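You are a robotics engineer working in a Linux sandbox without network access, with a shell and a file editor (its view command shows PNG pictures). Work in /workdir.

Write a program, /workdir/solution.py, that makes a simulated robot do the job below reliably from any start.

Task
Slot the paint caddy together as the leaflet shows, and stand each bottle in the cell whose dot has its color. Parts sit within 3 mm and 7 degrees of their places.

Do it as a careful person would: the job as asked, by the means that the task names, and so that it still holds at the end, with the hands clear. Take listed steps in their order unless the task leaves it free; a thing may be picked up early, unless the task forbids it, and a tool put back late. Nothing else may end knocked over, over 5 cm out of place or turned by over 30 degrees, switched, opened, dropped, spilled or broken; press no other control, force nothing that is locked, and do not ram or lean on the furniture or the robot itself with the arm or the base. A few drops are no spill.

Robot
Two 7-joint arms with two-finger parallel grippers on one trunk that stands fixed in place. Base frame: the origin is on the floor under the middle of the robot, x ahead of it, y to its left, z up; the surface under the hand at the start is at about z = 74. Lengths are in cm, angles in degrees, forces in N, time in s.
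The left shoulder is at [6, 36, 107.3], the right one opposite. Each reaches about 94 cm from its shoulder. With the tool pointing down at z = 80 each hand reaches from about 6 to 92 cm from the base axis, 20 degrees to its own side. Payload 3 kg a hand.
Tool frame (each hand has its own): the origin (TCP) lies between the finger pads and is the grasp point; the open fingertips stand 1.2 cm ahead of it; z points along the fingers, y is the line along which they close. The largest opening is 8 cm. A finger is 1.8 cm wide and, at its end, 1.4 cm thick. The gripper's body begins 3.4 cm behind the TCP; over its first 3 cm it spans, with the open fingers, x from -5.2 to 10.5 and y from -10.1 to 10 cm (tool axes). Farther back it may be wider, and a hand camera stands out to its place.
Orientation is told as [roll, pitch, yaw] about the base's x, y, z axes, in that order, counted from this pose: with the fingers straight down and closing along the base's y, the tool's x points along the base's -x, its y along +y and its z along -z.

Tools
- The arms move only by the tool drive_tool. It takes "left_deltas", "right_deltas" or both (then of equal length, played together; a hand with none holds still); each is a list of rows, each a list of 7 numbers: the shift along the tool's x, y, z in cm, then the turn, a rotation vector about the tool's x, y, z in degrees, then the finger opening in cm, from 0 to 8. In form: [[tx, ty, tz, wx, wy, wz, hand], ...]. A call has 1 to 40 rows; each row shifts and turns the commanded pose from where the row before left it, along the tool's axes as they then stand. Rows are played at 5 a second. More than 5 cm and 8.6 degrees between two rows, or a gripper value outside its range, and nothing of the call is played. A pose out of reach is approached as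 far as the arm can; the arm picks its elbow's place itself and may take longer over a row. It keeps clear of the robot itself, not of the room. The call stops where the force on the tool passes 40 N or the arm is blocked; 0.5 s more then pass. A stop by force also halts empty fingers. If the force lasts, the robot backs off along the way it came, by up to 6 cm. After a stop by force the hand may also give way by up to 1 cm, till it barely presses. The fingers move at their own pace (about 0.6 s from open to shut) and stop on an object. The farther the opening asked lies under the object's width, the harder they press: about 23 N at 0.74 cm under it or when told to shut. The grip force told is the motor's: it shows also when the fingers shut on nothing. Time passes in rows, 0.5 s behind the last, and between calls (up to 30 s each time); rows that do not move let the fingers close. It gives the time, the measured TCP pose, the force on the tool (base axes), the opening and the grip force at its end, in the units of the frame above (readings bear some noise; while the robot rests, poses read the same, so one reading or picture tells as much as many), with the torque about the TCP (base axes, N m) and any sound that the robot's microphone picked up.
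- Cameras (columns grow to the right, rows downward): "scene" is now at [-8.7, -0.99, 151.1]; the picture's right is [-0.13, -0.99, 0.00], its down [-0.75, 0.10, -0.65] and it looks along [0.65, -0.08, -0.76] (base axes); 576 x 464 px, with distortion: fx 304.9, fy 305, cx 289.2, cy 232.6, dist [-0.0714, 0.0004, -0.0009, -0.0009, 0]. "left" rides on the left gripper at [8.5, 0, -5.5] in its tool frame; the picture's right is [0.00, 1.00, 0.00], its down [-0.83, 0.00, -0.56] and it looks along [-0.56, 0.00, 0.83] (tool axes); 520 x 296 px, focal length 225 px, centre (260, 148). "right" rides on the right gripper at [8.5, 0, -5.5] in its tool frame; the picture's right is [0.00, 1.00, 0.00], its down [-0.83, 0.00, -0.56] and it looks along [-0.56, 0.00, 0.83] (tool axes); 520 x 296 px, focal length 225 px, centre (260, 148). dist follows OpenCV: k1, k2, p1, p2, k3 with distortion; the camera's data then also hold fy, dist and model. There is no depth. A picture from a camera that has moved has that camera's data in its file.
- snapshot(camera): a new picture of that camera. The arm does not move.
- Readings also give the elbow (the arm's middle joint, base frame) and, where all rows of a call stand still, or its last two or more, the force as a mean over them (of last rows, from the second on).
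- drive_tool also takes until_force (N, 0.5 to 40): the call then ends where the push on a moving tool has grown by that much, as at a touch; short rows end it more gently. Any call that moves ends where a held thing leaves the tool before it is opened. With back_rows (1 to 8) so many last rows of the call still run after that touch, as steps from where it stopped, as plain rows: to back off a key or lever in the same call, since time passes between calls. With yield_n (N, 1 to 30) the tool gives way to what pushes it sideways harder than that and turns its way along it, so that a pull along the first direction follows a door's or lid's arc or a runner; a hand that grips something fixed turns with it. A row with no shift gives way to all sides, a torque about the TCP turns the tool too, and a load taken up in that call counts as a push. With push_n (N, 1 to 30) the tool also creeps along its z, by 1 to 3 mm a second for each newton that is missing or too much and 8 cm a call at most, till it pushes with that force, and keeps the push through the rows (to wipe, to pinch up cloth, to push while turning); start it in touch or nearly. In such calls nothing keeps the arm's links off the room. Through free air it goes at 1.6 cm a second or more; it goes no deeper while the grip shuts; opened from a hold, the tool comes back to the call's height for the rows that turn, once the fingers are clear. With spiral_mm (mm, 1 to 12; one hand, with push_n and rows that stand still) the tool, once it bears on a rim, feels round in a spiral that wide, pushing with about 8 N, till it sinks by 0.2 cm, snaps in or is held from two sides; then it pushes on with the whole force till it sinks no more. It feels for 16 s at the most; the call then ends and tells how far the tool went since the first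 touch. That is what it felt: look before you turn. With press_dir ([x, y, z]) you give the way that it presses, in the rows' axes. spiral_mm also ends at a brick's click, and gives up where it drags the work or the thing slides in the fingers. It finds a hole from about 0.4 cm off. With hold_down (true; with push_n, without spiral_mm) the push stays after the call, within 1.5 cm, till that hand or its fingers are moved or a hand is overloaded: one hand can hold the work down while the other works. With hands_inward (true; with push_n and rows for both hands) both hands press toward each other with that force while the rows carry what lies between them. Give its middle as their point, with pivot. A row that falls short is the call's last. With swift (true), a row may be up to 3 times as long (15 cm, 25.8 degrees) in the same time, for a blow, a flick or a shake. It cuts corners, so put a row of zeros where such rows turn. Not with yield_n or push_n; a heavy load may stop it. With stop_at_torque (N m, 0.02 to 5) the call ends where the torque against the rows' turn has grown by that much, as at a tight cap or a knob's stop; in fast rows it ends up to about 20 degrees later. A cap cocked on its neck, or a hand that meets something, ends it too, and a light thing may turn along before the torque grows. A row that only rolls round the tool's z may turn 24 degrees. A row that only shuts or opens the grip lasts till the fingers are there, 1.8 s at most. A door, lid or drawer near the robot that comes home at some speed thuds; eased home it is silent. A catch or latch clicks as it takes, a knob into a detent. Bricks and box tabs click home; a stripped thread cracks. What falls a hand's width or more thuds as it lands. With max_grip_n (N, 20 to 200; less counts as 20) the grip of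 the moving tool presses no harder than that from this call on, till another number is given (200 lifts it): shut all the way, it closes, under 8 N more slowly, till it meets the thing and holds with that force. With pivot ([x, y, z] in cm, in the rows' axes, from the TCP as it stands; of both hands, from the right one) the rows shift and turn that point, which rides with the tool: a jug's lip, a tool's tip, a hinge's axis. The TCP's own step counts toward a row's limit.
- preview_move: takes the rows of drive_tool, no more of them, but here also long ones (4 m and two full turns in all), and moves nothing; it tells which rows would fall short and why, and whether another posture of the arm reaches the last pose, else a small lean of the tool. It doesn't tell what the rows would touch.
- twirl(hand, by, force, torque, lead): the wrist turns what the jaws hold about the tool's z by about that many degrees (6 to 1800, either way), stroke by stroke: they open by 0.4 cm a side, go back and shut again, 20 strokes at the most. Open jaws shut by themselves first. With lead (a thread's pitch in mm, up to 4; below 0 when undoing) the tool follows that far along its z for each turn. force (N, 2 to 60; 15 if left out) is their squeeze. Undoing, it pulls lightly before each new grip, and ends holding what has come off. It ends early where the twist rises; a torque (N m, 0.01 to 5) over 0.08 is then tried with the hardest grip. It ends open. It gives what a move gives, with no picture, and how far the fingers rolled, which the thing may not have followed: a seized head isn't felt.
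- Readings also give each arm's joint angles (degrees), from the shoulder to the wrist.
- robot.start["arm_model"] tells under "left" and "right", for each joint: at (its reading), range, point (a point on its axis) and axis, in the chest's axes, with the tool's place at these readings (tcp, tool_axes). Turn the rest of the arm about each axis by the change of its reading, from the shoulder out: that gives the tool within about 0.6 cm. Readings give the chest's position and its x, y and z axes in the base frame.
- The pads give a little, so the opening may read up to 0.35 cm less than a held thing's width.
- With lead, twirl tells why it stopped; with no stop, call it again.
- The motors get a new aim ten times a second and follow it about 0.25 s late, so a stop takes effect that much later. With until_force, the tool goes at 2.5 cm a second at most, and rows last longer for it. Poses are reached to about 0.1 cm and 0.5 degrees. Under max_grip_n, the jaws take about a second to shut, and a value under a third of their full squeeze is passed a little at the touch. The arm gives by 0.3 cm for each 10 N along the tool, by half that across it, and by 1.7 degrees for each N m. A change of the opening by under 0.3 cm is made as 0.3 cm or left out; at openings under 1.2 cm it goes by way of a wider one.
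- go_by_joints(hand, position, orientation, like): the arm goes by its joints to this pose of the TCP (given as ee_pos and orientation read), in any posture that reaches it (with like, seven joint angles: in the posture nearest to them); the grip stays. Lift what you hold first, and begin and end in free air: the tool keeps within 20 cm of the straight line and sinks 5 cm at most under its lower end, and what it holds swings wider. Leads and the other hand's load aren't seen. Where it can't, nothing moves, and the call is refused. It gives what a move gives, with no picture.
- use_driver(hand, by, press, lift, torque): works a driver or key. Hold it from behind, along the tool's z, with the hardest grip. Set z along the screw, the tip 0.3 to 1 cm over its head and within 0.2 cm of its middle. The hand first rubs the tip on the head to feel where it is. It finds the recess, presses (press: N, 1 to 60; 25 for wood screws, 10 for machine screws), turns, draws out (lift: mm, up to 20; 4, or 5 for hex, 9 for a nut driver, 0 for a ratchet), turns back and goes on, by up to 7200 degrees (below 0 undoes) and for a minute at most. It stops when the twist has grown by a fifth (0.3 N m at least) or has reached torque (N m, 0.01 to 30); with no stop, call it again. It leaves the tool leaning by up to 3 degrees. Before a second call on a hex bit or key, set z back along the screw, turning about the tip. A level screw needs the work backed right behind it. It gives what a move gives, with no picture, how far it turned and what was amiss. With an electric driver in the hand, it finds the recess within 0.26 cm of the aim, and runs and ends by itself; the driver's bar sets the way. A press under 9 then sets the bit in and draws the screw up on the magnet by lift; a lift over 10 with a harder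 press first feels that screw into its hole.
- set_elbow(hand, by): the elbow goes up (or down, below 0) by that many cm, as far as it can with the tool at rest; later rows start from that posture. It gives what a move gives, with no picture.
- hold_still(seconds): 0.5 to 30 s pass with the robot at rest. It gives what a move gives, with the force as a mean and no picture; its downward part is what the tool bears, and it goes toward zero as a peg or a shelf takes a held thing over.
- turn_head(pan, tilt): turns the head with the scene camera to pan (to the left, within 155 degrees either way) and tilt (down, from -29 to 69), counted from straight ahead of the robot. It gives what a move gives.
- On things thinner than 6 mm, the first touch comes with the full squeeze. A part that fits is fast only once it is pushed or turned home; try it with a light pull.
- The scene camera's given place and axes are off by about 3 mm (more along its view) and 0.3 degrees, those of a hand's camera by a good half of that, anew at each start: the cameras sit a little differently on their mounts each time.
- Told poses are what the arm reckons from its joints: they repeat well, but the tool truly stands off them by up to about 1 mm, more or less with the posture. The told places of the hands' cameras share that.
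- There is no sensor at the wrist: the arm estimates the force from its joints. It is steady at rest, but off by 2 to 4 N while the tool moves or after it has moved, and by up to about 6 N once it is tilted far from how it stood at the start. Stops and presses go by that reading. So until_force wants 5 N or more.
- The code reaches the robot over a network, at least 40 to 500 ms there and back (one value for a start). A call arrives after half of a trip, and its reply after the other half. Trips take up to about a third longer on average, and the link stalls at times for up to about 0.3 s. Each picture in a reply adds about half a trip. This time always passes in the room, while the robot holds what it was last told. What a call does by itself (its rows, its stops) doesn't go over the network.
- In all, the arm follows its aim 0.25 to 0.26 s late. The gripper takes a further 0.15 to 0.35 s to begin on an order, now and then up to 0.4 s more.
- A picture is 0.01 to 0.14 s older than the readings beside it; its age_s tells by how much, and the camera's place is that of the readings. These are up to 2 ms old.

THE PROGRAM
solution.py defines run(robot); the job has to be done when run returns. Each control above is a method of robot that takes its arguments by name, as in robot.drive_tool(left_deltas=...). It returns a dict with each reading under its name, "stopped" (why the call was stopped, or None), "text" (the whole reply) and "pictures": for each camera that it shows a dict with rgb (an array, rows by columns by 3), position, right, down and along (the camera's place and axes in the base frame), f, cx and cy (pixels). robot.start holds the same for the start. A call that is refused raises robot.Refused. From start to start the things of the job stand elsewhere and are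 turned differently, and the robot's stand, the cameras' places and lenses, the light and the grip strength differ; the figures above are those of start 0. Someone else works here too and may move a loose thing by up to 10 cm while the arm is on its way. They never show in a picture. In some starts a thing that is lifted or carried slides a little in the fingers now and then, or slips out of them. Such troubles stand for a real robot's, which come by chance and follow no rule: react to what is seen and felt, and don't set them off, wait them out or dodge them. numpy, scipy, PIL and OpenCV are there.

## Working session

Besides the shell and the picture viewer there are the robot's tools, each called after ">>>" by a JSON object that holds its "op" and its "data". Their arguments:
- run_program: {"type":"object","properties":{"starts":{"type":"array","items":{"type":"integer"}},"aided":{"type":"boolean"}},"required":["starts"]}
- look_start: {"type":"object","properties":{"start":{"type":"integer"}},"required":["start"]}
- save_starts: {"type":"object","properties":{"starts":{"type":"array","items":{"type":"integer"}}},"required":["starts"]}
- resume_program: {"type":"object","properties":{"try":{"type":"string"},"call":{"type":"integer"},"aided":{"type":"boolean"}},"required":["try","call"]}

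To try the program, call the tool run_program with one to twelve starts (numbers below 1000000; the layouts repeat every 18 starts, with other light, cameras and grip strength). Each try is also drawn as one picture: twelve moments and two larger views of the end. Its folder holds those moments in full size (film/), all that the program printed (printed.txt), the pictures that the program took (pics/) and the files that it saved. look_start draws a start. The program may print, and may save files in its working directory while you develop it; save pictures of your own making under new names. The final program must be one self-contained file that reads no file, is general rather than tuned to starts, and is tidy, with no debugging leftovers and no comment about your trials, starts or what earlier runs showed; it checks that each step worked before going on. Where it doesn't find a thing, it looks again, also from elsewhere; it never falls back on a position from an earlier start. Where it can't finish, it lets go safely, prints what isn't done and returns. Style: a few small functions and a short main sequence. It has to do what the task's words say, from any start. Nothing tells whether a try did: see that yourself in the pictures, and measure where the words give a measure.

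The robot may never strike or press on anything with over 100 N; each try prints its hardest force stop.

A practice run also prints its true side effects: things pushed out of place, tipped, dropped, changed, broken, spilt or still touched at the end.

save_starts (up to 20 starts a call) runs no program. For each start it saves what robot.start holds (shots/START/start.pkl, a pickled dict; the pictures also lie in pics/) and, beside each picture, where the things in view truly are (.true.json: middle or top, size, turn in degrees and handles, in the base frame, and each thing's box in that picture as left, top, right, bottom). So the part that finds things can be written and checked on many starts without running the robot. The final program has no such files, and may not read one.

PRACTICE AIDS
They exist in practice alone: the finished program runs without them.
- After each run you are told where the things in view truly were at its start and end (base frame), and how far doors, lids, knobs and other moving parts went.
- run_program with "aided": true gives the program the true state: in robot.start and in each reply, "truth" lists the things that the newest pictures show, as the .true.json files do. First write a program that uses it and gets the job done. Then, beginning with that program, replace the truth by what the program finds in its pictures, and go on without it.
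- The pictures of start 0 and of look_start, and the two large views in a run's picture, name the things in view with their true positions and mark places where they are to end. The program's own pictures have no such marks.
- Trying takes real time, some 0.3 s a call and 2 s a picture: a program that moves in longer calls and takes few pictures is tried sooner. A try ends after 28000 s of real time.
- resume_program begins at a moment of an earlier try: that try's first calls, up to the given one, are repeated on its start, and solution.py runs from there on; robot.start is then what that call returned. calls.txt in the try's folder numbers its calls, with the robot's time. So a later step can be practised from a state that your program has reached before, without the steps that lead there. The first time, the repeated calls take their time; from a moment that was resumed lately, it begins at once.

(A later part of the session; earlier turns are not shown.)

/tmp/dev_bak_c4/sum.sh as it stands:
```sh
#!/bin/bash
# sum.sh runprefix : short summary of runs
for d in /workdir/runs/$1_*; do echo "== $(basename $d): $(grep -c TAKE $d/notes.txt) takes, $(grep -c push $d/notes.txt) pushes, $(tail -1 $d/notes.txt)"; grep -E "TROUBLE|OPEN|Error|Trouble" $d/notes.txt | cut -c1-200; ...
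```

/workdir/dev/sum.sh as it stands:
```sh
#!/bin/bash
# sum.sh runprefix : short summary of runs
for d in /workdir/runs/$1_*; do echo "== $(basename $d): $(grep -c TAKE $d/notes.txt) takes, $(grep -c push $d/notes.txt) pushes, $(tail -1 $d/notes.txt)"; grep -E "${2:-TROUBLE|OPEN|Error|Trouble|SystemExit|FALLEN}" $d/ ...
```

```bash
cd /workdir; bash dev/sum.sh 027 "TROUBLE|OPEN|Error|FALLEN|DRAG|CLEAR|dragged|HANDLE IN$" 130 | grep -v "handle slipped" | sed 's/ grip.*//'; grep -h "  sag" runs/027_*/notes.txt | sed 's/\] 0\..*err/] err/' | cut -c1-100 | head -40
```

```text
== 027_start137: 15 takes, 12 pushes, [468 1005] wall 859 cpu 152
[227 463] TROUBLE the divider slipped out of the fingers
[261 523] TAKE divider FALLEN [-0.   12.13  2.05] left cost 14.7
[402 835] TAKE handle FALLEN [ 5.87 -2.73  5.61] left cost 6.8
[468 1005] HANDLE IN
== 027_start138: 12 takes, 9 pushes, [410 1017] wall 803 cpu 113
[248 581] DRAG handle [14.67 -1.67  0.92] by [-0.79 -2.89  0.  ] left [ 0. -0.  0.  0.]
[252 623]   dragged [ 0.17  0.19 -0.25] [0.7, 4.7, 8.1] None
[325 809] TAKE handle FALLEN [14.03 -4.41  0.93] right cost 8.0
[410 1017] HANDLE IN
== 027_start139: 16 takes, 10 pushes, [592 1445] wall 1050 cpu 195
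[90 239] TROUBLE the divider slipped out of the fingers
[179 439] TROUBLE the divider slipped out of the fingers
[211 505] TAKE divider FALLEN [-5.16 14.9   0.28] left cost 5.3
[411 979] TAKE handle FALLEN [ 6.07 -1.16  4.58] right cost 4.5
[446 1082] TROUBLE something is in the way where the handle should stand
[486 1172] TAKE handle FALLEN [ 6.29 -1.03  4.26] right cost 4.6
[491 1188] TROUBLE the handle is not where it was
[525 1263] TAKE handle FALLEN [ 5.89 -1.52  5.5 ] left cost 4.9
[592 1445] HANDLE IN
== 027_start140: 15 takes, 11 pushes, [445 936] wall 713 cpu 83
[189 386] TROUBLE the side does not go into its place
[229 469] TAKE divider FALLEN [ 0.   -2.49  1.99] left cost 9.8
[377 774] TAKE handle FALLEN [ 6.74 -1.89  4.08] left cost 12.1
[445 936] HANDLE IN
== 027_start141: 12 takes, 14 pushes, [399 913] wall 763 cpu 134
[333 742] TAKE handle FALLEN [ 5.9  -1.69  5.78] right cost 4.0
[399 913] HANDLE IN
== 027_start142: 13 takes, 9 pushes, [372 762] wall 640 cpu 70
[299 603] TAKE handle FALLEN [ 5.7  -1.79  5.64] left cost 4.0
[372 762] HANDLE IN
== 027_start143: 13 takes, 9 pushes, [403 812] wall 681 cpu 100
[264 491] TAKE handle FALLEN [15.   -1.2   0.91] right cost 13.8
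[274 536] TROUBLE the right hand was stopped on its way
[310 599] TAKE handle FALLEN [13.68 -1.26  1.48] left cost 4.5
[403 812] HANDLE IN
== 027_start144: 10 takes, 9 pushes, [269 554] wall 489 cpu 59
[269 554] HANDLE IN
== 027_start145: 16 takes, 10 pushes, [543 1097] wall 871 cpu 146
[156 306] TROUBLE the divider slipped out of the fingers
[189 360] TAKE divider FALLEN [-3.03 10.07  2.83] left cost 3.2
[378 723] DRAG handle [13.23 -2.03  0.9 ] by [ 1.51 -2.6   0.  ] right [20. -0.  0. 90.]
[382 761]   dragged [-0.08 -0.   -0.18] [-1.6, 1.8, 11.0] None
[460 926] TAKE handle FALLEN [14.11 -3.46  0.9 ] right cost 5.9
[543 1097] HANDLE IN
== 027_start147: 11 takes, 9 pushes, [328 742] wall 608 cpu 69
[261 579] TAKE handle FALLEN [ 6.04 -1.43  7.26] right cost 6.2
[328 742] HANDLE IN
[337 840]   sag [ 0.    0.01 -0.   -0.15  0.1  -0.17] err [-0.02 -0.08  0.13] tilt 90
[340 851]   sag [-0.03 -0.01  0.01  0.09  0.28  0.14] err [ 0.09 -0.04  0.05] tilt 58
[343 858]   sag [ 0.01 -0.01 -0.01 -0.27  0.25 -0.2 ] err [ 0.06 -0.11  0.09] tilt 58
[224 557]   sag [ 0.01  0.   -0.    0.21 -0.04 -0.  ] err [-0.2   0.04  0.05] tilt 90
[227 566]   sag [-0.01 -0.01  0.01 -0.01 -0.03  0.03] err [-0.05  0.1  -0.  ] tilt 54
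[230 575]   sag [-0.04 -0.02  0.02 -0.54 -0.03  0.05] err [-0.02  0.08 -0.03] tilt 54
[324 651]   sag [-0.06 -0.    0.04 -0.03 -0.3   0.07] err [0.05 0.18 0.14] tilt 72
[328 662]   sag [-0.1  -0.02 -0.15 -1.7  -2.62  0.36] err [0.14 0.2  0.12] tilt 69
[331 669]   sag [-0.02  0.    0.01 -0.06 -0.36 -0.04] err [0.12 0.18 0.14] tilt 69
[472 953]   sag [ 0.04  0.02 -0.03 -0.17 -0.3  -0.14] err [0.09 0.25 0.22] tilt 90
[475 964]   sag [ 0.   -0.01 -0.   -0.49  0.16  0.12] err [ 0.04 -0.27  0.33] tilt 54
[478 971]   sag [-0.16 -0.08  0.12  0.84 -1.24 -0.11] err [ 0.04 -0.06 -0.1 ] tilt 54
```

```bash
cd /workdir && ls dev && wc -l dev/p*.py && cat dev/build.sh && cat dev/sum.sh && ls runs | tail -15
```

```text
base.py
build.sh
dbg.py
e1.py
e2.py
e3.py
e4.py
e5.py
e6.py
e7.py
e8.py
e9.py
ed.py
lib.py
mont.py
mounts.pkl
old
p1_geometry.py
p2_shapes.py
p3_vision.py
p4_find.py
p5_hand.py
p6_bench.py
p7_plan.py
p8_steps.py
solution_020.py
sum.sh
t_bend.py
t_bias.py
t_blur.py
t_drag.py
t_find.py
t_first.py
t_gain.py
t_hp.py
t_leaf.py
t_leaf2.py
t_m.py
t_meet.py
t_pass.py
t_pic.py
t_plan.py
t_rack.py
t_rail.py
t_ring.py
t_s2.py
t_s3.py
t_s4.py
t_s5.py
t_sag.py
t_seat.py
t_stray.py
t_track.py
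t_w.py
t_why.py
u.py
x1.py
x2.py
  109 dev/p1_geometry.py
  194 dev/p2_shapes.py
  146 dev/p3_vision.py
  232 dev/p4_find.py
  205 dev/p5_hand.py
  256 dev/p6_bench.py
  259 dev/p7_plan.py
  341 dev/p8_steps.py
 1742 total
#!/bin/bash
# build.sh [experiment.py] : development build with the logging wrapper
cd /workdir; cat dev/p[0-9]*_*.py $@ dev/dbg.py > solution.py; python3 -m py_compile solution.py
#!/bin/bash
# sum.sh runprefix : short summary of runs
for d in /workdir/runs/$1_*; do echo "== $(basename $d): $(grep -c TAKE $d/notes.txt) takes, $(grep -c push $d/notes.txt) pushes, $(tail -1 $d/notes.txt)"; grep -E "${2:-TROUBLE|OPEN|Error|Trouble|SystemExit|FALLEN}" $d/notes.txt | grep -v "slipped.*forced" | cut -c1-${3:-130}; done
026_start132
026_start133
026_start134
026_start135
026_start136
027_start137
027_start138
027_start139
027_start140
027_start141
027_start142
027_start143
027_start144
027_start145
027_start147
```

```bash
cd /workdir && cat dev/p1_geometry.py dev/p2_shapes.py
```

```text
"""Slots the paint caddy together and stands each bottle in the cell whose dot has its colour.

Lengths are in cm and angles in degrees. A pose is a 4 x 4 matrix in the robot's base frame.
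"""
import itertools
from collections import Counter, namedtuple
from contextlib import suppress

import cv2
import numpy as np
from scipy.ndimage import maximum_filter1d
from scipy.optimize import linear_sum_assignment
from scipy.spatial import cKDTree
from scipy.spatial.transform import Rotation

TABLE, MAT, FLOOR = 74.0, 74.9, 76.3    # heights of the table, the mat and the caddy's floor
PITCH, THICK, GROOVE, NOTCH = 4.4, 0.6, 0.8, 2.4
SLOTS = PITCH * np.arange(2.5, -3, -1)
CELLS = [(x * PITCH, y * PITCH) for x in (0.5, -0.5) for y in (2, 1, 0, -1, -2)]
X, Y, Z = np.eye(3)


class Trouble(Exception):
    """A step did not work."""


class NoWay(Trouble):
    """No hand can do a step as things stand."""


# ---------------------------------------------------------------- geometry

def pose(at=(0, 0, 0), turn=(0, 0, 0)):
    """The pose with this origin and rotation vector."""
    T = np.eye(4)
    T[:3, :3], T[:3, 3] = cv2.Rodrigues(np.radians(np.array(turn, float)))[0], at
    return T


def spin(axis, angle):
    return pose(turn=axis * angle)


def flat(x, y, z, yaw=0.0):
    return pose((x, y, z), Z * yaw)


def shifts(offsets):
    moves = np.tile(np.eye(4), (len(offsets), 1, 1))
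    moves[:, :3, 3] = offsets
    return moves


def shifted(T, by):
    return pose(by) @ T


def apply(T, points):
    return np.asarray(points, float) @ T[:3, :3].T + T[:3, 3]


def turn_of(T):
    return Rotation.from_matrix(T[:3, :3]).as_rotvec(degrees=True)


def yaw_of(T):
    return np.degrees(np.arctan2(T[1, 0], T[0, 0]))


def norm(v):
    return np.linalg.norm(v, axis=-1)


def unit(v):
    return v / (norm(v)[..., None] + 1e-9)


def grid(*axes):
    return np.stack(np.meshgrid(*axes, indexing='ij'), -1)


def block(*spans, step=0.4):
    """Points that fill the box with these spans along x, y and z."""
    return grid(*(np.linspace(a, b, int(np.ceil(abs(b - a) / step)) + 1) for a, b in spans)).reshape(-1, 3)


def rectangle(x, y, half_x, half_y):
    return np.array([(x + i * half_x, y + j * half_y, 0) for i, j in ((-1, -1), (1, -1), (1, 1), (-1, 1))])


def ring(radius, count, height=0.0):
    a = (np.arange(count) + 0.5) * 2 * np.pi / count
    return np.column_stack([radius * np.cos(a), radius * np.sin(a), np.full(count, height)])


def along(corners, step, margin=0.08):
    """Points on the sides of a closed outline, and each side's direction."""
    points, ways = [], []
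    for a, b in zip(corners, np.roll(corners, -1, 0)):
        length = norm(b - a)
        count = max(1, int((length - 2 * margin) / step))
        share = (margin + (length - 2 * margin) * (np.arange(count) + 0.5) / count) / length
        points.append(a + share[:, None] * (b - a))
        ways.append(np.tile((b - a) / length, (count, 1)))
    return np.vstack(points), np.vstack(ways)


inv = np.linalg.inv
DOWN = spin(Y, 180)


# ---------------------------------------------------------------- the things of the job
# A shape has a cloud of points, a gap(points) that is negative inside it, and an outline(eye):
# one row for each piece of edge, made by edges().

def edges(points, ways, outs, tones):
    """Rows of an edge's place, its direction, a way across it and how it brightens that way (0: unknown)."""
    table = np.empty((len(points), 10))
    table[:, :3], table[:, 3:6], table[:, 6:9], table[:, 9] = points, ways, outs, tones
    return table


def moved(T, table):
    return edges(apply(T, table[:, :3]), table[:, 3:6] @ T[:3, :3].T, table[:, 6:9] @ T[:3, :3].T, table[:, 9])


class Thing:
    """A shape at a pose. A bottle's seat is the cell that has its colour."""

    def __init__(self, shape, where, fallen=False):
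        self.shape, self.pose, self.fallen, self.seat = shape, where, fallen, None

    @property
    def cloud(self):
        return apply(self.pose, self.shape.cloud)

    @property
    def middle(self):
        return apply(self.pose, Z * self.shape.height / 2)

    @property
    def upright(self):
        return self.pose[2, 2] > 0.9

    def hides(self, points, eye, margin):
        """Whether the lines of sight from eye to the points pass through this thing."""
        T = inv(self.pose)
        points, eye = apply(T, points), apply(T, eye)
        rays = eye - points + 1e-9
        walls = (self.shape.bounds[:, None] + np.array([-margin, margin])[:, None, None] - points) / rays
        enter, leave = np.maximum(walls.min(0).max(1), 0), np.minimum(walls.max(0).min(1), 1)
        hit = enter < leave
        if hit.any():
            shares = np.linspace(enter[hit], leave[hit], 16, axis=1)[..., None]
            hit[hit] = self.shape.gap(points[hit, None] + shares * rays[hit, None]).min(1) < margin
        return hit


class Plate:
    """A flat part: x runs along it, y across it and z up from the middle of its lower edge."""
    pace = 1.0

    def __init__(self, name, *halves):
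        loops = [np.array([(x, 0, z) for x, z in half + [(-x, z) for x, z in half[::-1]]], float) for half in halves]
        self.name, self.corners = name, loops[0]
        self.length, self.height = np.ptp(self.corners[:, 0]), self.corners[:, 2].max()
        self.bounds = np.array([self.corners.min(0) - Y * THICK / 2, self.corners.max(0) + Y * THICK / 2])
        self.points, self.ways = (np.vstack(column) for column in zip(*(along(loop, 0.3) for loop in loops)))
        self.outs = np.cross(Y, self.ways)
        self.top = np.ptp(self.corners[self.corners[:, 2] == self.height, 0])
        self.figure = self.points[::3] + Y * THICK / 2, self.ways[::3]
        ends = np.stack([self.corners, np.roll(self.corners, -1, 0)], 1) + Y * THICK / 2
        self.rims = ends[norm(ends[:, 1] - ends[:, 0]) > self.length / 3]
        mask = cv2.fillPoly(np.zeros((900, 1400), np.uint8), [self._pixels(loop) for loop in loops], 1)
        self.distance = (cv2.distanceTransform(1 - mask, cv2.DIST_L2, 3) - cv2.distanceTransform(mask, cv2.DIST_L2, 3)) / 50
        cloud = np.vstack([block(*self.bounds.T, step=0.3), self.points + Y * THICK / 2, self.points - Y * THICK / 2])
        self.cloud = cloud[self.gap(cloud) < 0.03]

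    @staticmethod
    def _pixels(points):
        return np.clip(points[..., ::2] * 50 + (700, 75), 0, (1399, 899)).round().astype(np.int32)

    def gap(self, points):
        column, row = np.moveaxis(self._pixels(points), -1, 0)
        return np.maximum(self.distance[row, column], np.abs(points[..., 1]) - THICK / 2)

    def outline(self, eye):
        """The cut rim is darker than whatever lies beside it, unless it faces up to the light."""
        rim, dark = np.sum(self.outs * unit(eye - self.points), 1) > 0.05, self.outs[:, 2] < 0.5
        tables = []
        for side in (Y, -Y):
            points = self.points + side * THICK / 2
            if side @ eye > THICK / 2:
                tables.append(edges(points, self.ways, -self.outs, rim & dark))
            else:
                tables.append(edges(points, self.ways, side, dark)[rim])
        ways = unit(np.roll(self.corners, -1, 0) - self.corners)
        facing = np.sum(np.cross(Y, ways) * unit(eye - self.corners), 1) > 0.1
        folds = facing | np.roll(facing, 1)
        tables += [edges(self.corners + y * Y, Y, ways, 0)[folds] for y in (-0.16, -0.05, 0.05, 0.16)]
        return np.vstack(tables)


def notch(x, z, depth):
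    """The corners of a notch with a bevelled mouth at height z, from left to right."""
    bevel = z + np.sign(depth) * 0.3
    return [(x - 0.5, z), (x - 0.35, bevel), (x - 0.35, z + depth),
            (x + 0.35, z + depth), (x + 0.35, bevel), (x + 0.5, z)]


COMB = [corner for x in SLOTS[2::-1] for corner in notch(x, 0, NOTCH)] + [(12.4, 0), (12.4, 4.6), (12.2, 4.8)]
DIVIDER = Plate('divider', [(5.9, 0), (5.9, 5.4), (5.72, 5.6)] + notch(PITCH, 5.6, -NOTCH)[::-1]
                + notch(0, 5.6, -NOTCH)[:2:-1])
SIDE = Plate('side', COMB)
HANDLE = Plate('handle', COMB + [(10.05, 4.8), (6.95, 13.8), (6.55, 14.35), (5.9, 14.6)],
               [(3.05, 13), (3.95, 12.63), (4.3, 11.75), (3.95, 10.87), (3.05, 10.5)])


class Base:
    """The caddy's base: its origin is the middle of its top, and its slots run along x."""
    name, height = 'base', 0.0
    bounds = np.array([(-6.6, -13, MAT - FLOOR), (6.6, 13, 0)])
    cloud = block((-6.6, 6.6), (-13, 13), (0, 0), step=0.3)

    def __init__(self):
        shapes = [(rectangle(0, 0, 6.6, 13), 0.5, -1)] + [(rectangle(0, y, 5.95, 0.35), 0.3, 1) for y in SLOTS]
        shapes += [(ring(1.2, 16) + (x, y, 0), 1, 0) for x, y in CELLS]
        sides = [(*along(corners, step), tone) for corners, step, tone in shapes]
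        self.table = np.vstack([edges(points, ways, np.cross(ways, Z), tone) for points, ways, tone in sides])

    def gap(self, points):
        return np.maximum(self.bounds[0] - points, points - self.bounds[1]).max(-1)

    def outline(self, eye):
        return self.table


class Rack:
    """Two rails on the mat, between which a plate stands until it is needed."""
    name = 'rack'

    def __init__(self, plate):
        self.plate, self.height, half = plate, 2.0 if plate is HANDLE else 1.45, min(0.3 * plate.length, 7.5) + 0.3
        self.bounds = np.array([(-half, -1.2, 0), (half, 1.2, self.height)])
        self.cloud = block((-half, half), (-1.2, 1.2), (self.height,) * 2, step=0.3)
        sides = [along(rectangle(0, y, half, 0.4) + Z * z, 0.3) for y in (-0.76, 0.76) for z in (0, self.height)]
        self.table = np.vstack([edges(points, ways, np.cross(ways, Z), 0) for points, ways in sides])

    def gap(self, points):
        box = np.maximum(self.bounds[0] - points, points - self.bounds[1]).max(-1)
        return np.maximum(box, 0.55 - np.abs(points[..., 1]))

    def outline(self, eye):
        return self.table


class Bottle:
    """A paint bottle: z runs up its axis from its foot to its white cap."""
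    name, height, pace = 'bottle', 10.0, 2.5
    bounds = np.array([(-1.7, -1.7, 0), (1.7, 1.7, 10)])

    def __init__(self):
        self.cloud = np.vstack([ring(self.radius(z), 28, z) for z in np.linspace(0, 10, 31)]
                               + [ring(r, 12, z) for r in (0.1, 0.5, 0.9) for z in (0, 10)])
        half = [(1.7, 0), (1.7, 7.2), (1.25, 8.1), (1.25, 10)]
        self.figure = along(np.array([(x, 0, z) for x, z in half + [(-x, z) for x, z in half[::-1]]]), 0.5)
        self.rims = np.array([[(1.7, 0, a), (1.7, 0, b)] for a, b in ((0, 7.2), (1.7, 4.35))])

    @staticmethod
    def radius(z):
        return np.interp(z, (7.2, 8.1), (1.7, 1.25))

    def gap(self, points):
        return np.maximum(norm(points[..., :2]) - self.radius(points[..., 2]), np.abs(points[..., 2] - 5) - 5)

    def outline(self, eye):
        circles = [ring(1.7, 32, 0.35), ring(1.7, 16, 1.7), ring(1.7, 16, 4.35),
                   ring(1.25, 32, 8.15), ring(1.25, 40, 10), ring(0.95, 28, 10.05)]
        tables = [edges(points, np.cross(Z, points), points * (1, 1, 0), 0) for points in circles]
        heights = np.r_[0.5:7.1:0.3, 8.3:9.9:0.3]
        radii = self.radius(heights)
        for sign in (1, -1):
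            a = np.arctan2(eye[1], eye[0]) + sign * np.arccos(radii / max(norm(eye[:2]), 1.7))
            outs = np.column_stack([np.cos(a), np.sin(a), 0 * a])
            tables.append(edges(outs * radii[:, None] + heights[:, None] * Z, Z, outs, 0))
        return np.vstack(tables)


class Leaflet:
    """The board that leans back behind the mat, with the room under it: its origin is the middle of its foot."""
    name, height, lean = 'leaflet', 0.0, spin(Y, 28)
    bounds = np.array([(0, -21, 0), (14, 21, 26.2)])
    cloud = apply(lean, block((0, 0), (-21, 21), (0, 29.7)))

    def gap(self, points):
        return np.maximum(-points @ self.lean[:3, 0], np.abs(points[..., 1]) - 21)

    def outline(self, eye):
        points, ways = along(np.array([(0, -21, 0), (0, 21, 0), (0, 21, 29.7), (0, -21, 29.7)]), 0.6)
        return moved(self.lean, edges(points, ways, np.cross(X, ways), 0))


BASE, BOTTLE, LEAFLET = Base(), Bottle(), Leaflet()
```

```bash
cd /workdir && cat dev/p3_vision.py dev/p4_find.py
```

```text
# ---------------------------------------------------------------- pictures

CAMERA = pose((8.5, 0, -5.5), Y * -34.22) @ spin(Z, 90)
FINGER = [grid((-1.1, 1.1), (-0.1, 1.6), (-0.8, 1.4)).reshape(-1, 3),
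          np.vstack([grid((-1.2, 1.2), (0.6, 1.7), [-0.5]), grid((-1.4, 1.4), (0.7, 3.0), [-3.6])]).reshape(-1, 3)]


class View:
    """A hand camera's picture, with the camera's pose and the pixels that the fingers hide.

    mount corrects the camera's seat on the hand, and gain makes up for a lens that blurs."""

    def __init__(self, picture, mount, gain, opening):
        self.rgb, self.gain = cv2.GaussianBlur(picture['rgb'].astype(np.float32), (0, 0), 0.6), gain
        self.f, self.centre = picture['f'], np.array([picture['cx'], picture['cy']]) - 0.5
        told = np.eye(4)
        axes = np.column_stack([picture[k] for k in ('right', 'down', 'along')])
        told[:3, :3], told[:3, 3] = Rotation.from_matrix(axes).as_matrix(), picture['position']
        self.told, self.pose, self.tool = told, told @ mount, told @ inv(CAMERA)
        shade = np.log(cv2.GaussianBlur(self.rgb, (0, 0), 0.6) + 25)
        self.slopes = [cv2.Sobel(shade, -1, 1 - k, k, scale=gain / 8) for k in (0, 1)]
        self.free = np.zeros(self.rgb.shape[:2], np.uint8)
        self.free[3:-3, 3:-3] = 1
        for sign, part in itertools.product((1, -1), FINGER):
            corners = apply(self.tool, (part + Y * opening / 2) * (1, sign, 1))
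            cv2.fillConvexPoly(self.free, cv2.convexHull(self.project(corners).round().astype(np.int32)), 0)

    @property
    def eye(self):
        return self.pose[:3, 3]

    @property
    def sharpness(self):
        return np.percentile(norm(np.dstack(self.slopes)), 99.5) / self.gain

    def project(self, points):
        p = (points - self.eye) @ self.pose[:3, :3]
        return np.clip(self.centre + self.f * p[..., :2] / np.maximum(p[..., 2:], 0.01), -5000, 5000)

    def read(self, pixels, image):
        at = pixels.reshape(-1, pixels.shape[-2], 2).astype(np.float32)
        values = cv2.remap(image, at, None, cv2.INTER_LINEAR, borderMode=cv2.BORDER_REPLICATE)
        return values.reshape(pixels.shape[:-1] + image.shape[2:])

    def colours(self, points):
        return self.read(self.project(points), self.rgb)

    def rise(self, pixels, ways):
        """How fast each colour brightens at the pixels along the ways."""
        return sum(self.read(pixels, slope) * ways[..., k, None] for k, slope in enumerate(self.slopes))

    def sees(self, points, things=(), margin=0.1):
        seen = self.read(self.project(points), self.free) > 0
        for thing in things:
            seen[seen] = ~thing.hides(points[seen], self.eye, margin)
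        return seen


def outline_of(view, things, others):
    """The edges of the things that the view should show, given what else is in the way."""
    table = np.vstack([moved(t.pose, t.shape.outline(apply(inv(t.pose), view.eye))) for t in things])
    table = table[view.sees(table[:, :3], others)]
    return table[view.sees(table[:, :3], things, -0.04)] if len(table) else table


def normals(view, table):
    """The way across each edge in the picture."""
    at, ahead, out = (view.project(table[:, :3] + 0.02 * way) for way in (0, table[:, 3:6], table[:, 6:9]))
    normal = unit(ahead - at)[:, ::-1] * (1, -1)
    return normal * np.where(np.sum(normal * (out - at), 1) < 0, -1, 1)[:, None]


def find_edges(view, table, span):
    """Seeks each edge within span pixels. Gives the pixels found, the normals there and how clear each edge is."""
    at, normal, tones = view.project(table[:, :3]), normals(view, table), table[:, 9:]
    steps = np.arange(-span - 1.25, span + 1.3, 0.25)
    line = view.read(at[:, None] + steps[:, None] * normal[:, None], view.rgb)
    change = line[:, 8:] - line[:, :-8]
    rise = np.where(tones != 0, tones * change.sum(-1) / 3 ** 0.5, norm(change))
    steps = steps[4:-4]
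    peaks = (rise[:, 1:-1] >= rise[:, :-2]) & (rise[:, 1:-1] > rise[:, 2:])
    best = np.argmax(peaks * np.maximum(rise[:, 1:-1], 0) / (1 + (steps[1:-1] / span) ** 2), 1)
    rows = np.arange(len(at))
    a, b, c = (rise[rows, best + k] for k in range(3))
    offset = steps[best + 1] + 0.125 * np.clip((a - c) / np.minimum(a - 2 * b + c, -1e-6), -1, 1)
    contrast = view.gain * np.maximum(b, 0) / (norm(line[rows, best + 5]) + 25)
    return at + offset[:, None] * normal, normal, peaks[rows, best] * np.clip(contrast / 0.15 - 0.2, 0, 1)


def fit(things, views, spread, others=(), spans=(4, 2.5, 1.5, 1.5), mount=False):
    """Moves the things as one until their outline lies on the edges in the views.

    spread says how far the first may be off along and about its own axes. With mount, the camera's seat
    on the hand is corrected too. Gives the first thing's new pose and the share of the outline found."""
    spread = np.r_[spread, 0.3, [0.2] * 3 * mount, [0.25] * 3 * mount] + 1e-6
    start, seats = things[0].pose, [view.pose for view in views]
    state, share = np.zeros(len(spread)), 0.0

    def place(s):
        for view, seat in zip(views, seats):
            view.pose = seat @ pose(s[7:10], s[10:13]) if mount else seat
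        return start @ pose(s[:3], s[3:6])

    def misses(s):
        T = place(s)
        return np.concatenate([np.sum((view.project(apply(T, points)) - pixels) * normal, 1) + s[6] * tone
                               for view, points, tone, pixels, normal, _ in found])

    for span in spans:
        T, found = place(state), []
        for view in views:
            table = outline_of(view, [Thing(t.shape, T @ inv(start) @ t.pose) for t in things], others)
            if len(table) > 8:
                found.append((view, apply(inv(T), table[:, :3]), table[:, 9], *find_edges(view, table, span)))
        if not found:
            return start, 0.0
        clear, miss = np.concatenate([f[-1] for f in found]), misses(state)
        slope = np.column_stack([(misses(state + 1e-3 * d) - miss) / 1e-3 for d in np.eye(len(state))])
        step = np.zeros(len(state))
        for scale in span * np.array([0.8, 0.5, 0.35, 0.3]):
            weight = 2 * clear / (1 + ((miss + slope @ step) / scale) ** 2) ** 2
            step = -np.linalg.solve(slope.T * weight @ slope + np.diag(spread ** -2.0),
                                    slope.T * weight @ miss + state / spread ** 2)
        state += step
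        share = np.sum(clear * (np.abs(miss + slope @ step) < 0.8)) / (len(clear) + 10)
    fit.rms = np.sqrt(np.sum(weight * (miss + slope @ step) ** 2) / (weight.sum() + 1e-9)); fit.state = state; fit.n = len(clear)  # DEV
    return place(state), share


def scan(thing, views, moves, others=(), costs=0):
    """The best of these small moves of a thing in its own frame, as a score and the moved thing."""
    poses, total, count = thing.pose @ moves, np.zeros(len(moves)), 30
    for view in views:
        table = outline_of(view, [thing], others)
        table = table[::len(table) // 160 + 1]
        if len(table):
            points = apply(inv(thing.pose), table[:, :3]) @ poses[:, :3, :3].transpose(0, 2, 1) + poses[:, None, :3, 3]
            normal, at = normals(view, table), view.project(points)
            across, aside = view.rise(at, normal), view.rise(at, normal[:, ::-1] * (1, -1))
            rise = np.where(table[:, 9] != 0, table[:, 9] * across.sum(-1) / 3 ** 0.5, norm(across))
            total += np.clip((rise - norm(aside)) / 0.12, -0.3, 1).sum(1)
            count += len(table)
    scores = total / count - costs
    return scores.max(), Thing(thing.shape, poses[scores.argmax()])


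# ---------------------------------------------------------------- finding things on the table

CELL = 0.2
PLAN = grid(np.arange(15, 110, CELL), np.arange(-80, 65, CELL), [0])[:, :, 0]


def line_map(views, z, known):
    """A map of the edges at height z that no known thing covers: complex numbers with twice the edge's direction."""
    total, count, points = 0, 0, np.vstack([thing.cloud for thing in known] + [np.empty((0, 3))])
    for view in views:
        covered = np.zeros_like(view.free)
        columns, rows = np.clip(view.project(points[points[:, 2] > z]).round(), 0, np.subtract(covered.shape[::-1], 1)).astype(int).T
        covered[rows, columns] = 1
        at, free = view.project(PLAN + Z * z), np.uint8(view.free > cv2.dilate(covered, np.ones((5, 5))))
        shade = np.log(view.read(at, view.rgb) + 25)
        seen = view.read(at, free) * np.minimum(35 / norm(PLAN + Z * z - view.eye), 1) ** 2
        slope = cv2.Sobel(shade, -1, 0, 1) + 1j * cv2.Sobel(shade, -1, 1, 0)
        doubled = -np.sum(slope ** 2, -1)
        total, count = total + seen * doubled / (np.abs(doubled) + 0.3), count + seen
    return total / (count + 1)


def matches(lines, points, ways, weights, z, count, yaws):
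    """The poses at height z at which a flat figure of edges matches a line map best, the best first."""
    size = int(norm(points[:, :2]).max() / CELL) + 4
    parts = [cv2.GaussianBlur(part, (0, 0), 0.7) - cv2.GaussianBlur(part, (0, 0), 3)
             for part in np.float32([lines.real, lines.imag])]
    best, turn = np.full(lines.shape, -9, np.float32), np.zeros(lines.shape)
    for yaw in yaws:
        kernel = np.zeros((2 * size + 1,) * 2, complex)
        cells = (apply(spin(Z, yaw), points)[:, :2] / CELL).round().astype(int) + size
        np.add.at(kernel, tuple(cells.T), weights * ((ways[:, 0] + 1j * ways[:, 1]) * np.exp(1j * np.radians(yaw))) ** 2)
        match = sum(cv2.filter2D(part, -1, k.astype(np.float32)) for part, k in zip(parts, (kernel.real, kernel.imag)))
        turn[match > best], best = yaw, np.maximum(match, best)
    peaks = np.argwhere(best == cv2.dilate(best, np.ones((9, 9))))
    peaks = peaks[np.argsort(-best[tuple(peaks.T)])[:count]]
    return [flat(*PLAN[i, j, :2], z, turn[i, j]) for i, j in peaks]


LYING = pose((-5, 0, 1.7), Y * 90)


def guesses(shape, views, known, level, lying):
    """Rough poses at which a thing may stand or lie on a level, by the figure that it shows from above."""
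    levels = (TABLE, MAT) if level == MAT else (level,)
    if shape is BASE:
        return matches(line_map(views, level, known), BASE.table[:, :3], BASE.table[:, 3:6], 1, FLOOR, 5, range(-90, 90, 3))
    if shape is BOTTLE and lying:
        sides = along(rectangle(-1, 0, 4, 1.85), 0.1), along(rectangle(4, 0, 1, 1.3), 0.1)
        found = matches(line_map(views, np.mean(levels) + 1.7, known), *map(np.vstack, zip(*sides)), 1, 0, 40, range(0, 360, 5))
        return [shifted(T, Z * z) @ spin(Z, yaw) @ LYING for T in found for z in levels for yaw in (0, 180)]
    if shape is BOTTLE:
        rings = np.vstack([ring(1.25, 60), ring(0.95, 40)])
        return [T for z in levels for T in matches(line_map(views, z + 10, known), rings, unit(np.cross(Z, rings)), 1, z, 25, [0])]
    rim = grid(np.arange(-shape.top / 2 - 2, shape.top / 2 + 2.01, 0.1), (-THICK / 2, THICK / 2), [0]).reshape(-1, 3)
    weights = np.where(np.abs(rim[:, 0]) < shape.top / 2, 1, -1)
    return matches(line_map(views, level + shape.height, known), rim, np.tile(X, (len(rim), 1)), weights, level, 60, range(-90, 90, 2))


def tint(colour, white):
    """A colour's hue and lightness next to a white that lies in the same light."""
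    ratio = np.minimum(colour / (white + 1), 1.2)
    return np.r_[(ratio - ratio.mean()) / (ratio.max() + 0.15), 0.7 * ratio.mean()]


def dot_tints(base, views):
    spots = [apply(base, ring(0.6, 8) + (x, y, 0)) for x, y in CELLS]
    colours = np.array([np.median(np.vstack([view.colours(p)[view.sees(p)] for view in views]), 0) for p in spots])
    return np.array([tint(colour, colours[colours.min(1).argmax()]) for colour in colours])


def paint(bottle, views, others):
    """The tint of a bottle's body, or None if no view shows it with a white cap."""
    tints = []
    for view in views:
        eye = apply(inv(bottle.pose), view.eye)
        turns = [bottle.pose @ spin(Z, np.degrees(np.arctan2(eye[1], eye[0])) + a) for a in (-30, -10, 10, 30)]
        body, cap = (np.vstack([apply(T, block((r, r), (0, 0), span)) for T in turns])
                     for r, span in ((1.7, (5, 6.8)), (1.25, (8.4, 9.4))))
        body, cap = (view.colours(p)[view.sees(p, others)] for p in (body, cap))
        if norm(eye[:2]) > 6 and min(len(body), len(cap)) > 8:
            white = np.median(cap, 0)
            tints.append(np.r_[tint(np.median(body, 0), white), white.min() / white.max()])
    return np.median(tints, 0) if tints else None


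def seek(thing, views, others, reach, step=0.3, rises=(0,)):
    """The thing moved, by up to reach along its length, to where the views show it best, with the score."""
    steps = grid(np.arange(-reach, reach + 0.01, step), step * np.arange(-3, 4), rises).reshape(-1, 3)
    return scan(thing, views, shifts(steps if thing.upright else steps @ LYING[:3, :3]), others)


def presence(thing, views, others):
    """How well the views show a thing just where it is thought to be."""
    return scan(thing, views, shifts(block((-0.1, 0.1), (-0.1, 0.1), (-0.1, 0.1), step=0.1)), others)[0]


def refine(thing, views, others):
    """How surely the views show a thing near this pose, and the thing where they show it."""
    thing = seek(seek(thing, views, others, 0.9)[1], views, others, 0.5, 0.1)[1]
    spread = [0.4, 0.4, 0.1, 0, 0, 2] if thing.upright else [0.15, 0.4, 0.4, 4, 0, 0]
    T, share = fit([thing], views, spread, others, spans=(3, 2, 1.5))
    return min(presence(Thing(thing.shape, T), views, others), share), Thing(thing.shape, T)


def overlap(thing, others):
    """Whether a good part of a thing lies in any of the others. It may lie flat on the base."""
    gaps = (other.shape.gap(apply(inv(other.pose), thing.cloud[::7])) + 0.4 * (other.shape is BASE)
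            for other in others if norm(other.middle - thing.middle) < 26)
    return any(np.mean(gap < 0.05) > 0.12 for gap in gaps)


def candidates(shape, count, views, known, level, lying):
    """Guesses, each with how sure it is, where so many things of this shape stand or lie on a level."""
    others, rises = ((), [0]) if level == MAT else (known, [0, 0.5, 1])
    reach = 3 if shape is not BOTTLE else 1.8 if lying else 0.9
    rough = [seek(Thing(shape, T), views, others, reach, rises=rises) for T in guesses(shape, views, known, level, lying)]
    tried = []
    for _, thing in sorted(rough, key=lambda result: -result[0]):
        if len(tried) < count and all(norm(thing.middle - other.middle) > 0.7 for other in tried) and not overlap(thing, known):
            tried.append(thing)
    found = [settle(thing, views, known) for thing in tried if lying or level > MAT]
    if level > MAT:
        return found
    return [refine(thing, views, known) for thing in tried] + [(sure - 0.08, thing) for sure, thing in found]


# ---------------------------------------------------------------- finding things that have fallen

def frames(at, ways, ups):
    """Poses at these places whose z runs along the ways and whose y is as near to the ups as it can be."""
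    at, z, ups = np.broadcast_arrays(at, unit(ways), ups)
    x = unit(np.cross(ups, z))
    poses = shifts(at)
    poses[:, :3, :3] = np.stack([x, np.cross(z, x), z], -1)
    return poses


class Sketch:
    """The straight edges in a view, but for those of known things and those in an earlier view from the same place."""

    def __init__(self, view, known, earlier=None):
        explained = np.zeros_like(view.free)
        for pixel in view.project(outline_of(view, known, ())[:, :3]):
            cv2.circle(explained, pixel.round().astype(int), 2, 1, -1)
        shade = np.clip(90 * np.log(view.rgb.mean(-1) / 25 + 1), 0, 255).astype(np.uint8)
        ends = cv2.createLineSegmentDetector(quant=1.0).detect(shade)[0].reshape(-1, 2, 2)
        pixels, normal = np.linspace(ends[:, 0], ends[:, 1], 9, axis=1), unit(ends[:, 1:] - ends[:, :1])[..., ::-1] * (1, -1)
        fresh = view.read(pixels, np.uint8(view.free > explained)) > 0
        if earlier:
            now = view.rise(pixels, normal)
            changes = [norm(earlier.rise(pixels + step * normal, normal) - now) for step in (-1, -0.5, 0, 0.5, 1)]
            fresh &= np.min(changes, 0) > 0.4 * norm(now)
        ends = ends[fresh.mean(1) > 0.4]
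        lengths, self.image = norm(ends[:, 1] - ends[:, 0]), np.zeros((*shade.shape, 2), np.float32)
        for a, b in ends[np.argsort(lengths)]:
            doubled = complex(*unit(b - a)) ** 2
            cv2.line(self.image, a.round().astype(int), b.round().astype(int), (doubled.real, doubled.imag), 2)
        self.view, self.image = view, cv2.GaussianBlur(self.image, (0, 0), 1) * view.free[..., None]
        pixels = (ends[lengths > 12] - view.centre) / view.f
        self.rays = np.dstack([pixels, np.ones(pixels.shape[:2])]) @ view.pose[:3, :3].T
        self.planes = unit(np.cross(self.rays[:, 0], self.rays[:, 1]))

    def agreement(self, points, ways):
        """For each row of points on edges, the share that lies on the sketch and runs the same way."""
        at = self.view.project(points)
        (u, v), drawn = np.moveaxis(unit(self.view.project(points + 0.1 * ways) - at), -1, 0), self.view.read(at, self.image)
        return np.mean(np.maximum(drawn[..., 0] * (u * u - v * v) + drawn[..., 1] * 2 * u * v, 0) ** 2, -1)


def crossings(a, b):
    """The ends in space of each edge of sketch a, for each edge of sketch b that can be the same one."""
    i, j = np.nonzero(np.abs(a.planes @ b.planes.T - 0.2) < 0.79)
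    ends = [p.view.eye + p.rays[m] * ((q.planes[n] @ (q.view.eye - p.view.eye))[:, None]
                                      / np.einsum('ikc,ic->ik', p.rays[m], q.planes[n]))[..., None]
            for p, m, q, n in ((a, i, b, j), (b, j, a, i))]
    lengths, heights = norm(ends[0][:, 1] - ends[0][:, 0]), ends[0][..., 2]
    return ends[0][(np.abs(lengths - 14) < 12) & (norm(ends[0] - ends[1]).sum(1) < lengths)
                   & (heights.min(1) > TABLE - 0.2) & (heights.max(1) < FLOOR + HANDLE.height + 1)]


def lines_in(sketches, where, count=200):
    """The edges in space that the sketches show best, among those whose middles pass the test where."""
    ends = np.vstack([crossings(a, b) for a, b in itertools.permutations(sketches, 2)])
    ends = ends[where(ends.mean(1))][:30000]
    points, ways = np.linspace(ends[:, 0], ends[:, 1], 10, axis=1), ends[:, 1:] - ends[:, :1]
    support = (sum(sketch.agreement(points, unit(ways)) for sketch in sketches) - 1) * norm(ways[:, 0]) ** 0.5
    ends, lines = ends[np.argsort(-support)], []
    while len(ends) and len(lines) < count:
        lines.append(ends[0])
        ends = ends[norm(ends - ends[0]).max(1) > 0.8]
    return lines


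def poses_on(line, shape):
    """The poses in which one of a shape's long edges lies on a line and shares an end with it."""
    rolls = np.array([spin(Z, roll) for roll in range(0, 360, 12 if shape is BOTTLE else 4)])
    rims = shape.rims[norm(shape.rims[:, 1] - shape.rims[:, 0]) > norm(line[1] - line[0]) - 1]
    rims = np.vstack([rims, rims[:, ::-1]])
    lines = np.array([line, line[::-1]])
    starts, corners = frames(lines[:, 0], lines[:, 1] - lines[:, 0], Z + 0.01 * X), frames(rims[:, 0], rims[:, 1] - rims[:, 0], Y)
    poses = (starts[:, None, None] @ rolls[:, None] @ inv(corners)).reshape(-1, 4, 4)
    lowest = np.min(poses[:, 2, :3] @ shape.figure[0].T, 1) + poses[:, 2, 3]
    return poses[(lowest > TABLE - 0.3) & (poses[:, 2, 1] > -0.4)]


def settle(thing, views, others):
    """How surely the views show a thing near this pose, however it is turned, and the thing where they show it."""
    T, share = fit([thing], views, [0.4, 0.4, 0.4, 4, 4, 4 * (thing.shape is not BOTTLE)], others, spans=(4, 3, 2, 1.5, 1.5))
    if thing.shape is BOTTLE:
        T = frames(T[None, :3, 3], T[:3, 2], np.cross(Z + 0.01 * X, T[:3, 2]))[0]
    return min(presence(Thing(thing.shape, T), views, others), share), Thing(thing.shape, T, fallen=True)


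def strays(shape, sketches, lines, known, count=16):
    """Guesses, each with how sure it is, where a thing of this shape lies or leans."""
    rough = []
    for poses in filter(len, (poses_on(line, shape) for line in lines)):
        scores = 0
        for sketch in sketches:
            turned = frames(poses[:, :3, 3], poses[:, :3, 2], sketch.view.eye - poses[:, :3, 3]) if shape is BOTTLE else poses
            points, ways = (column @ turned[:, :3, :3].transpose(0, 2, 1) for column in shape.figure)
            scores += sketch.agreement(points + turned[:, None, :3, 3], ways)
        rough += [(scores[k], Thing(shape, poses[k])) for k in np.argsort(-scores)[:2]]
    tried = []
    for _, thing in sorted(rough, key=lambda result: -result[0]):
        if len(tried) < count and all(np.abs(thing.pose - other.pose)[:3, 2:].max() > 0.6 for other in tried) and not overlap(thing, known):
            tried.append(thing)
    strays.rough = sorted([r[0] for r in rough])[::-1][:10]  # DEV
    return [settle(thing, [sketch.view for sketch in sketches], known) for thing in tried]
```

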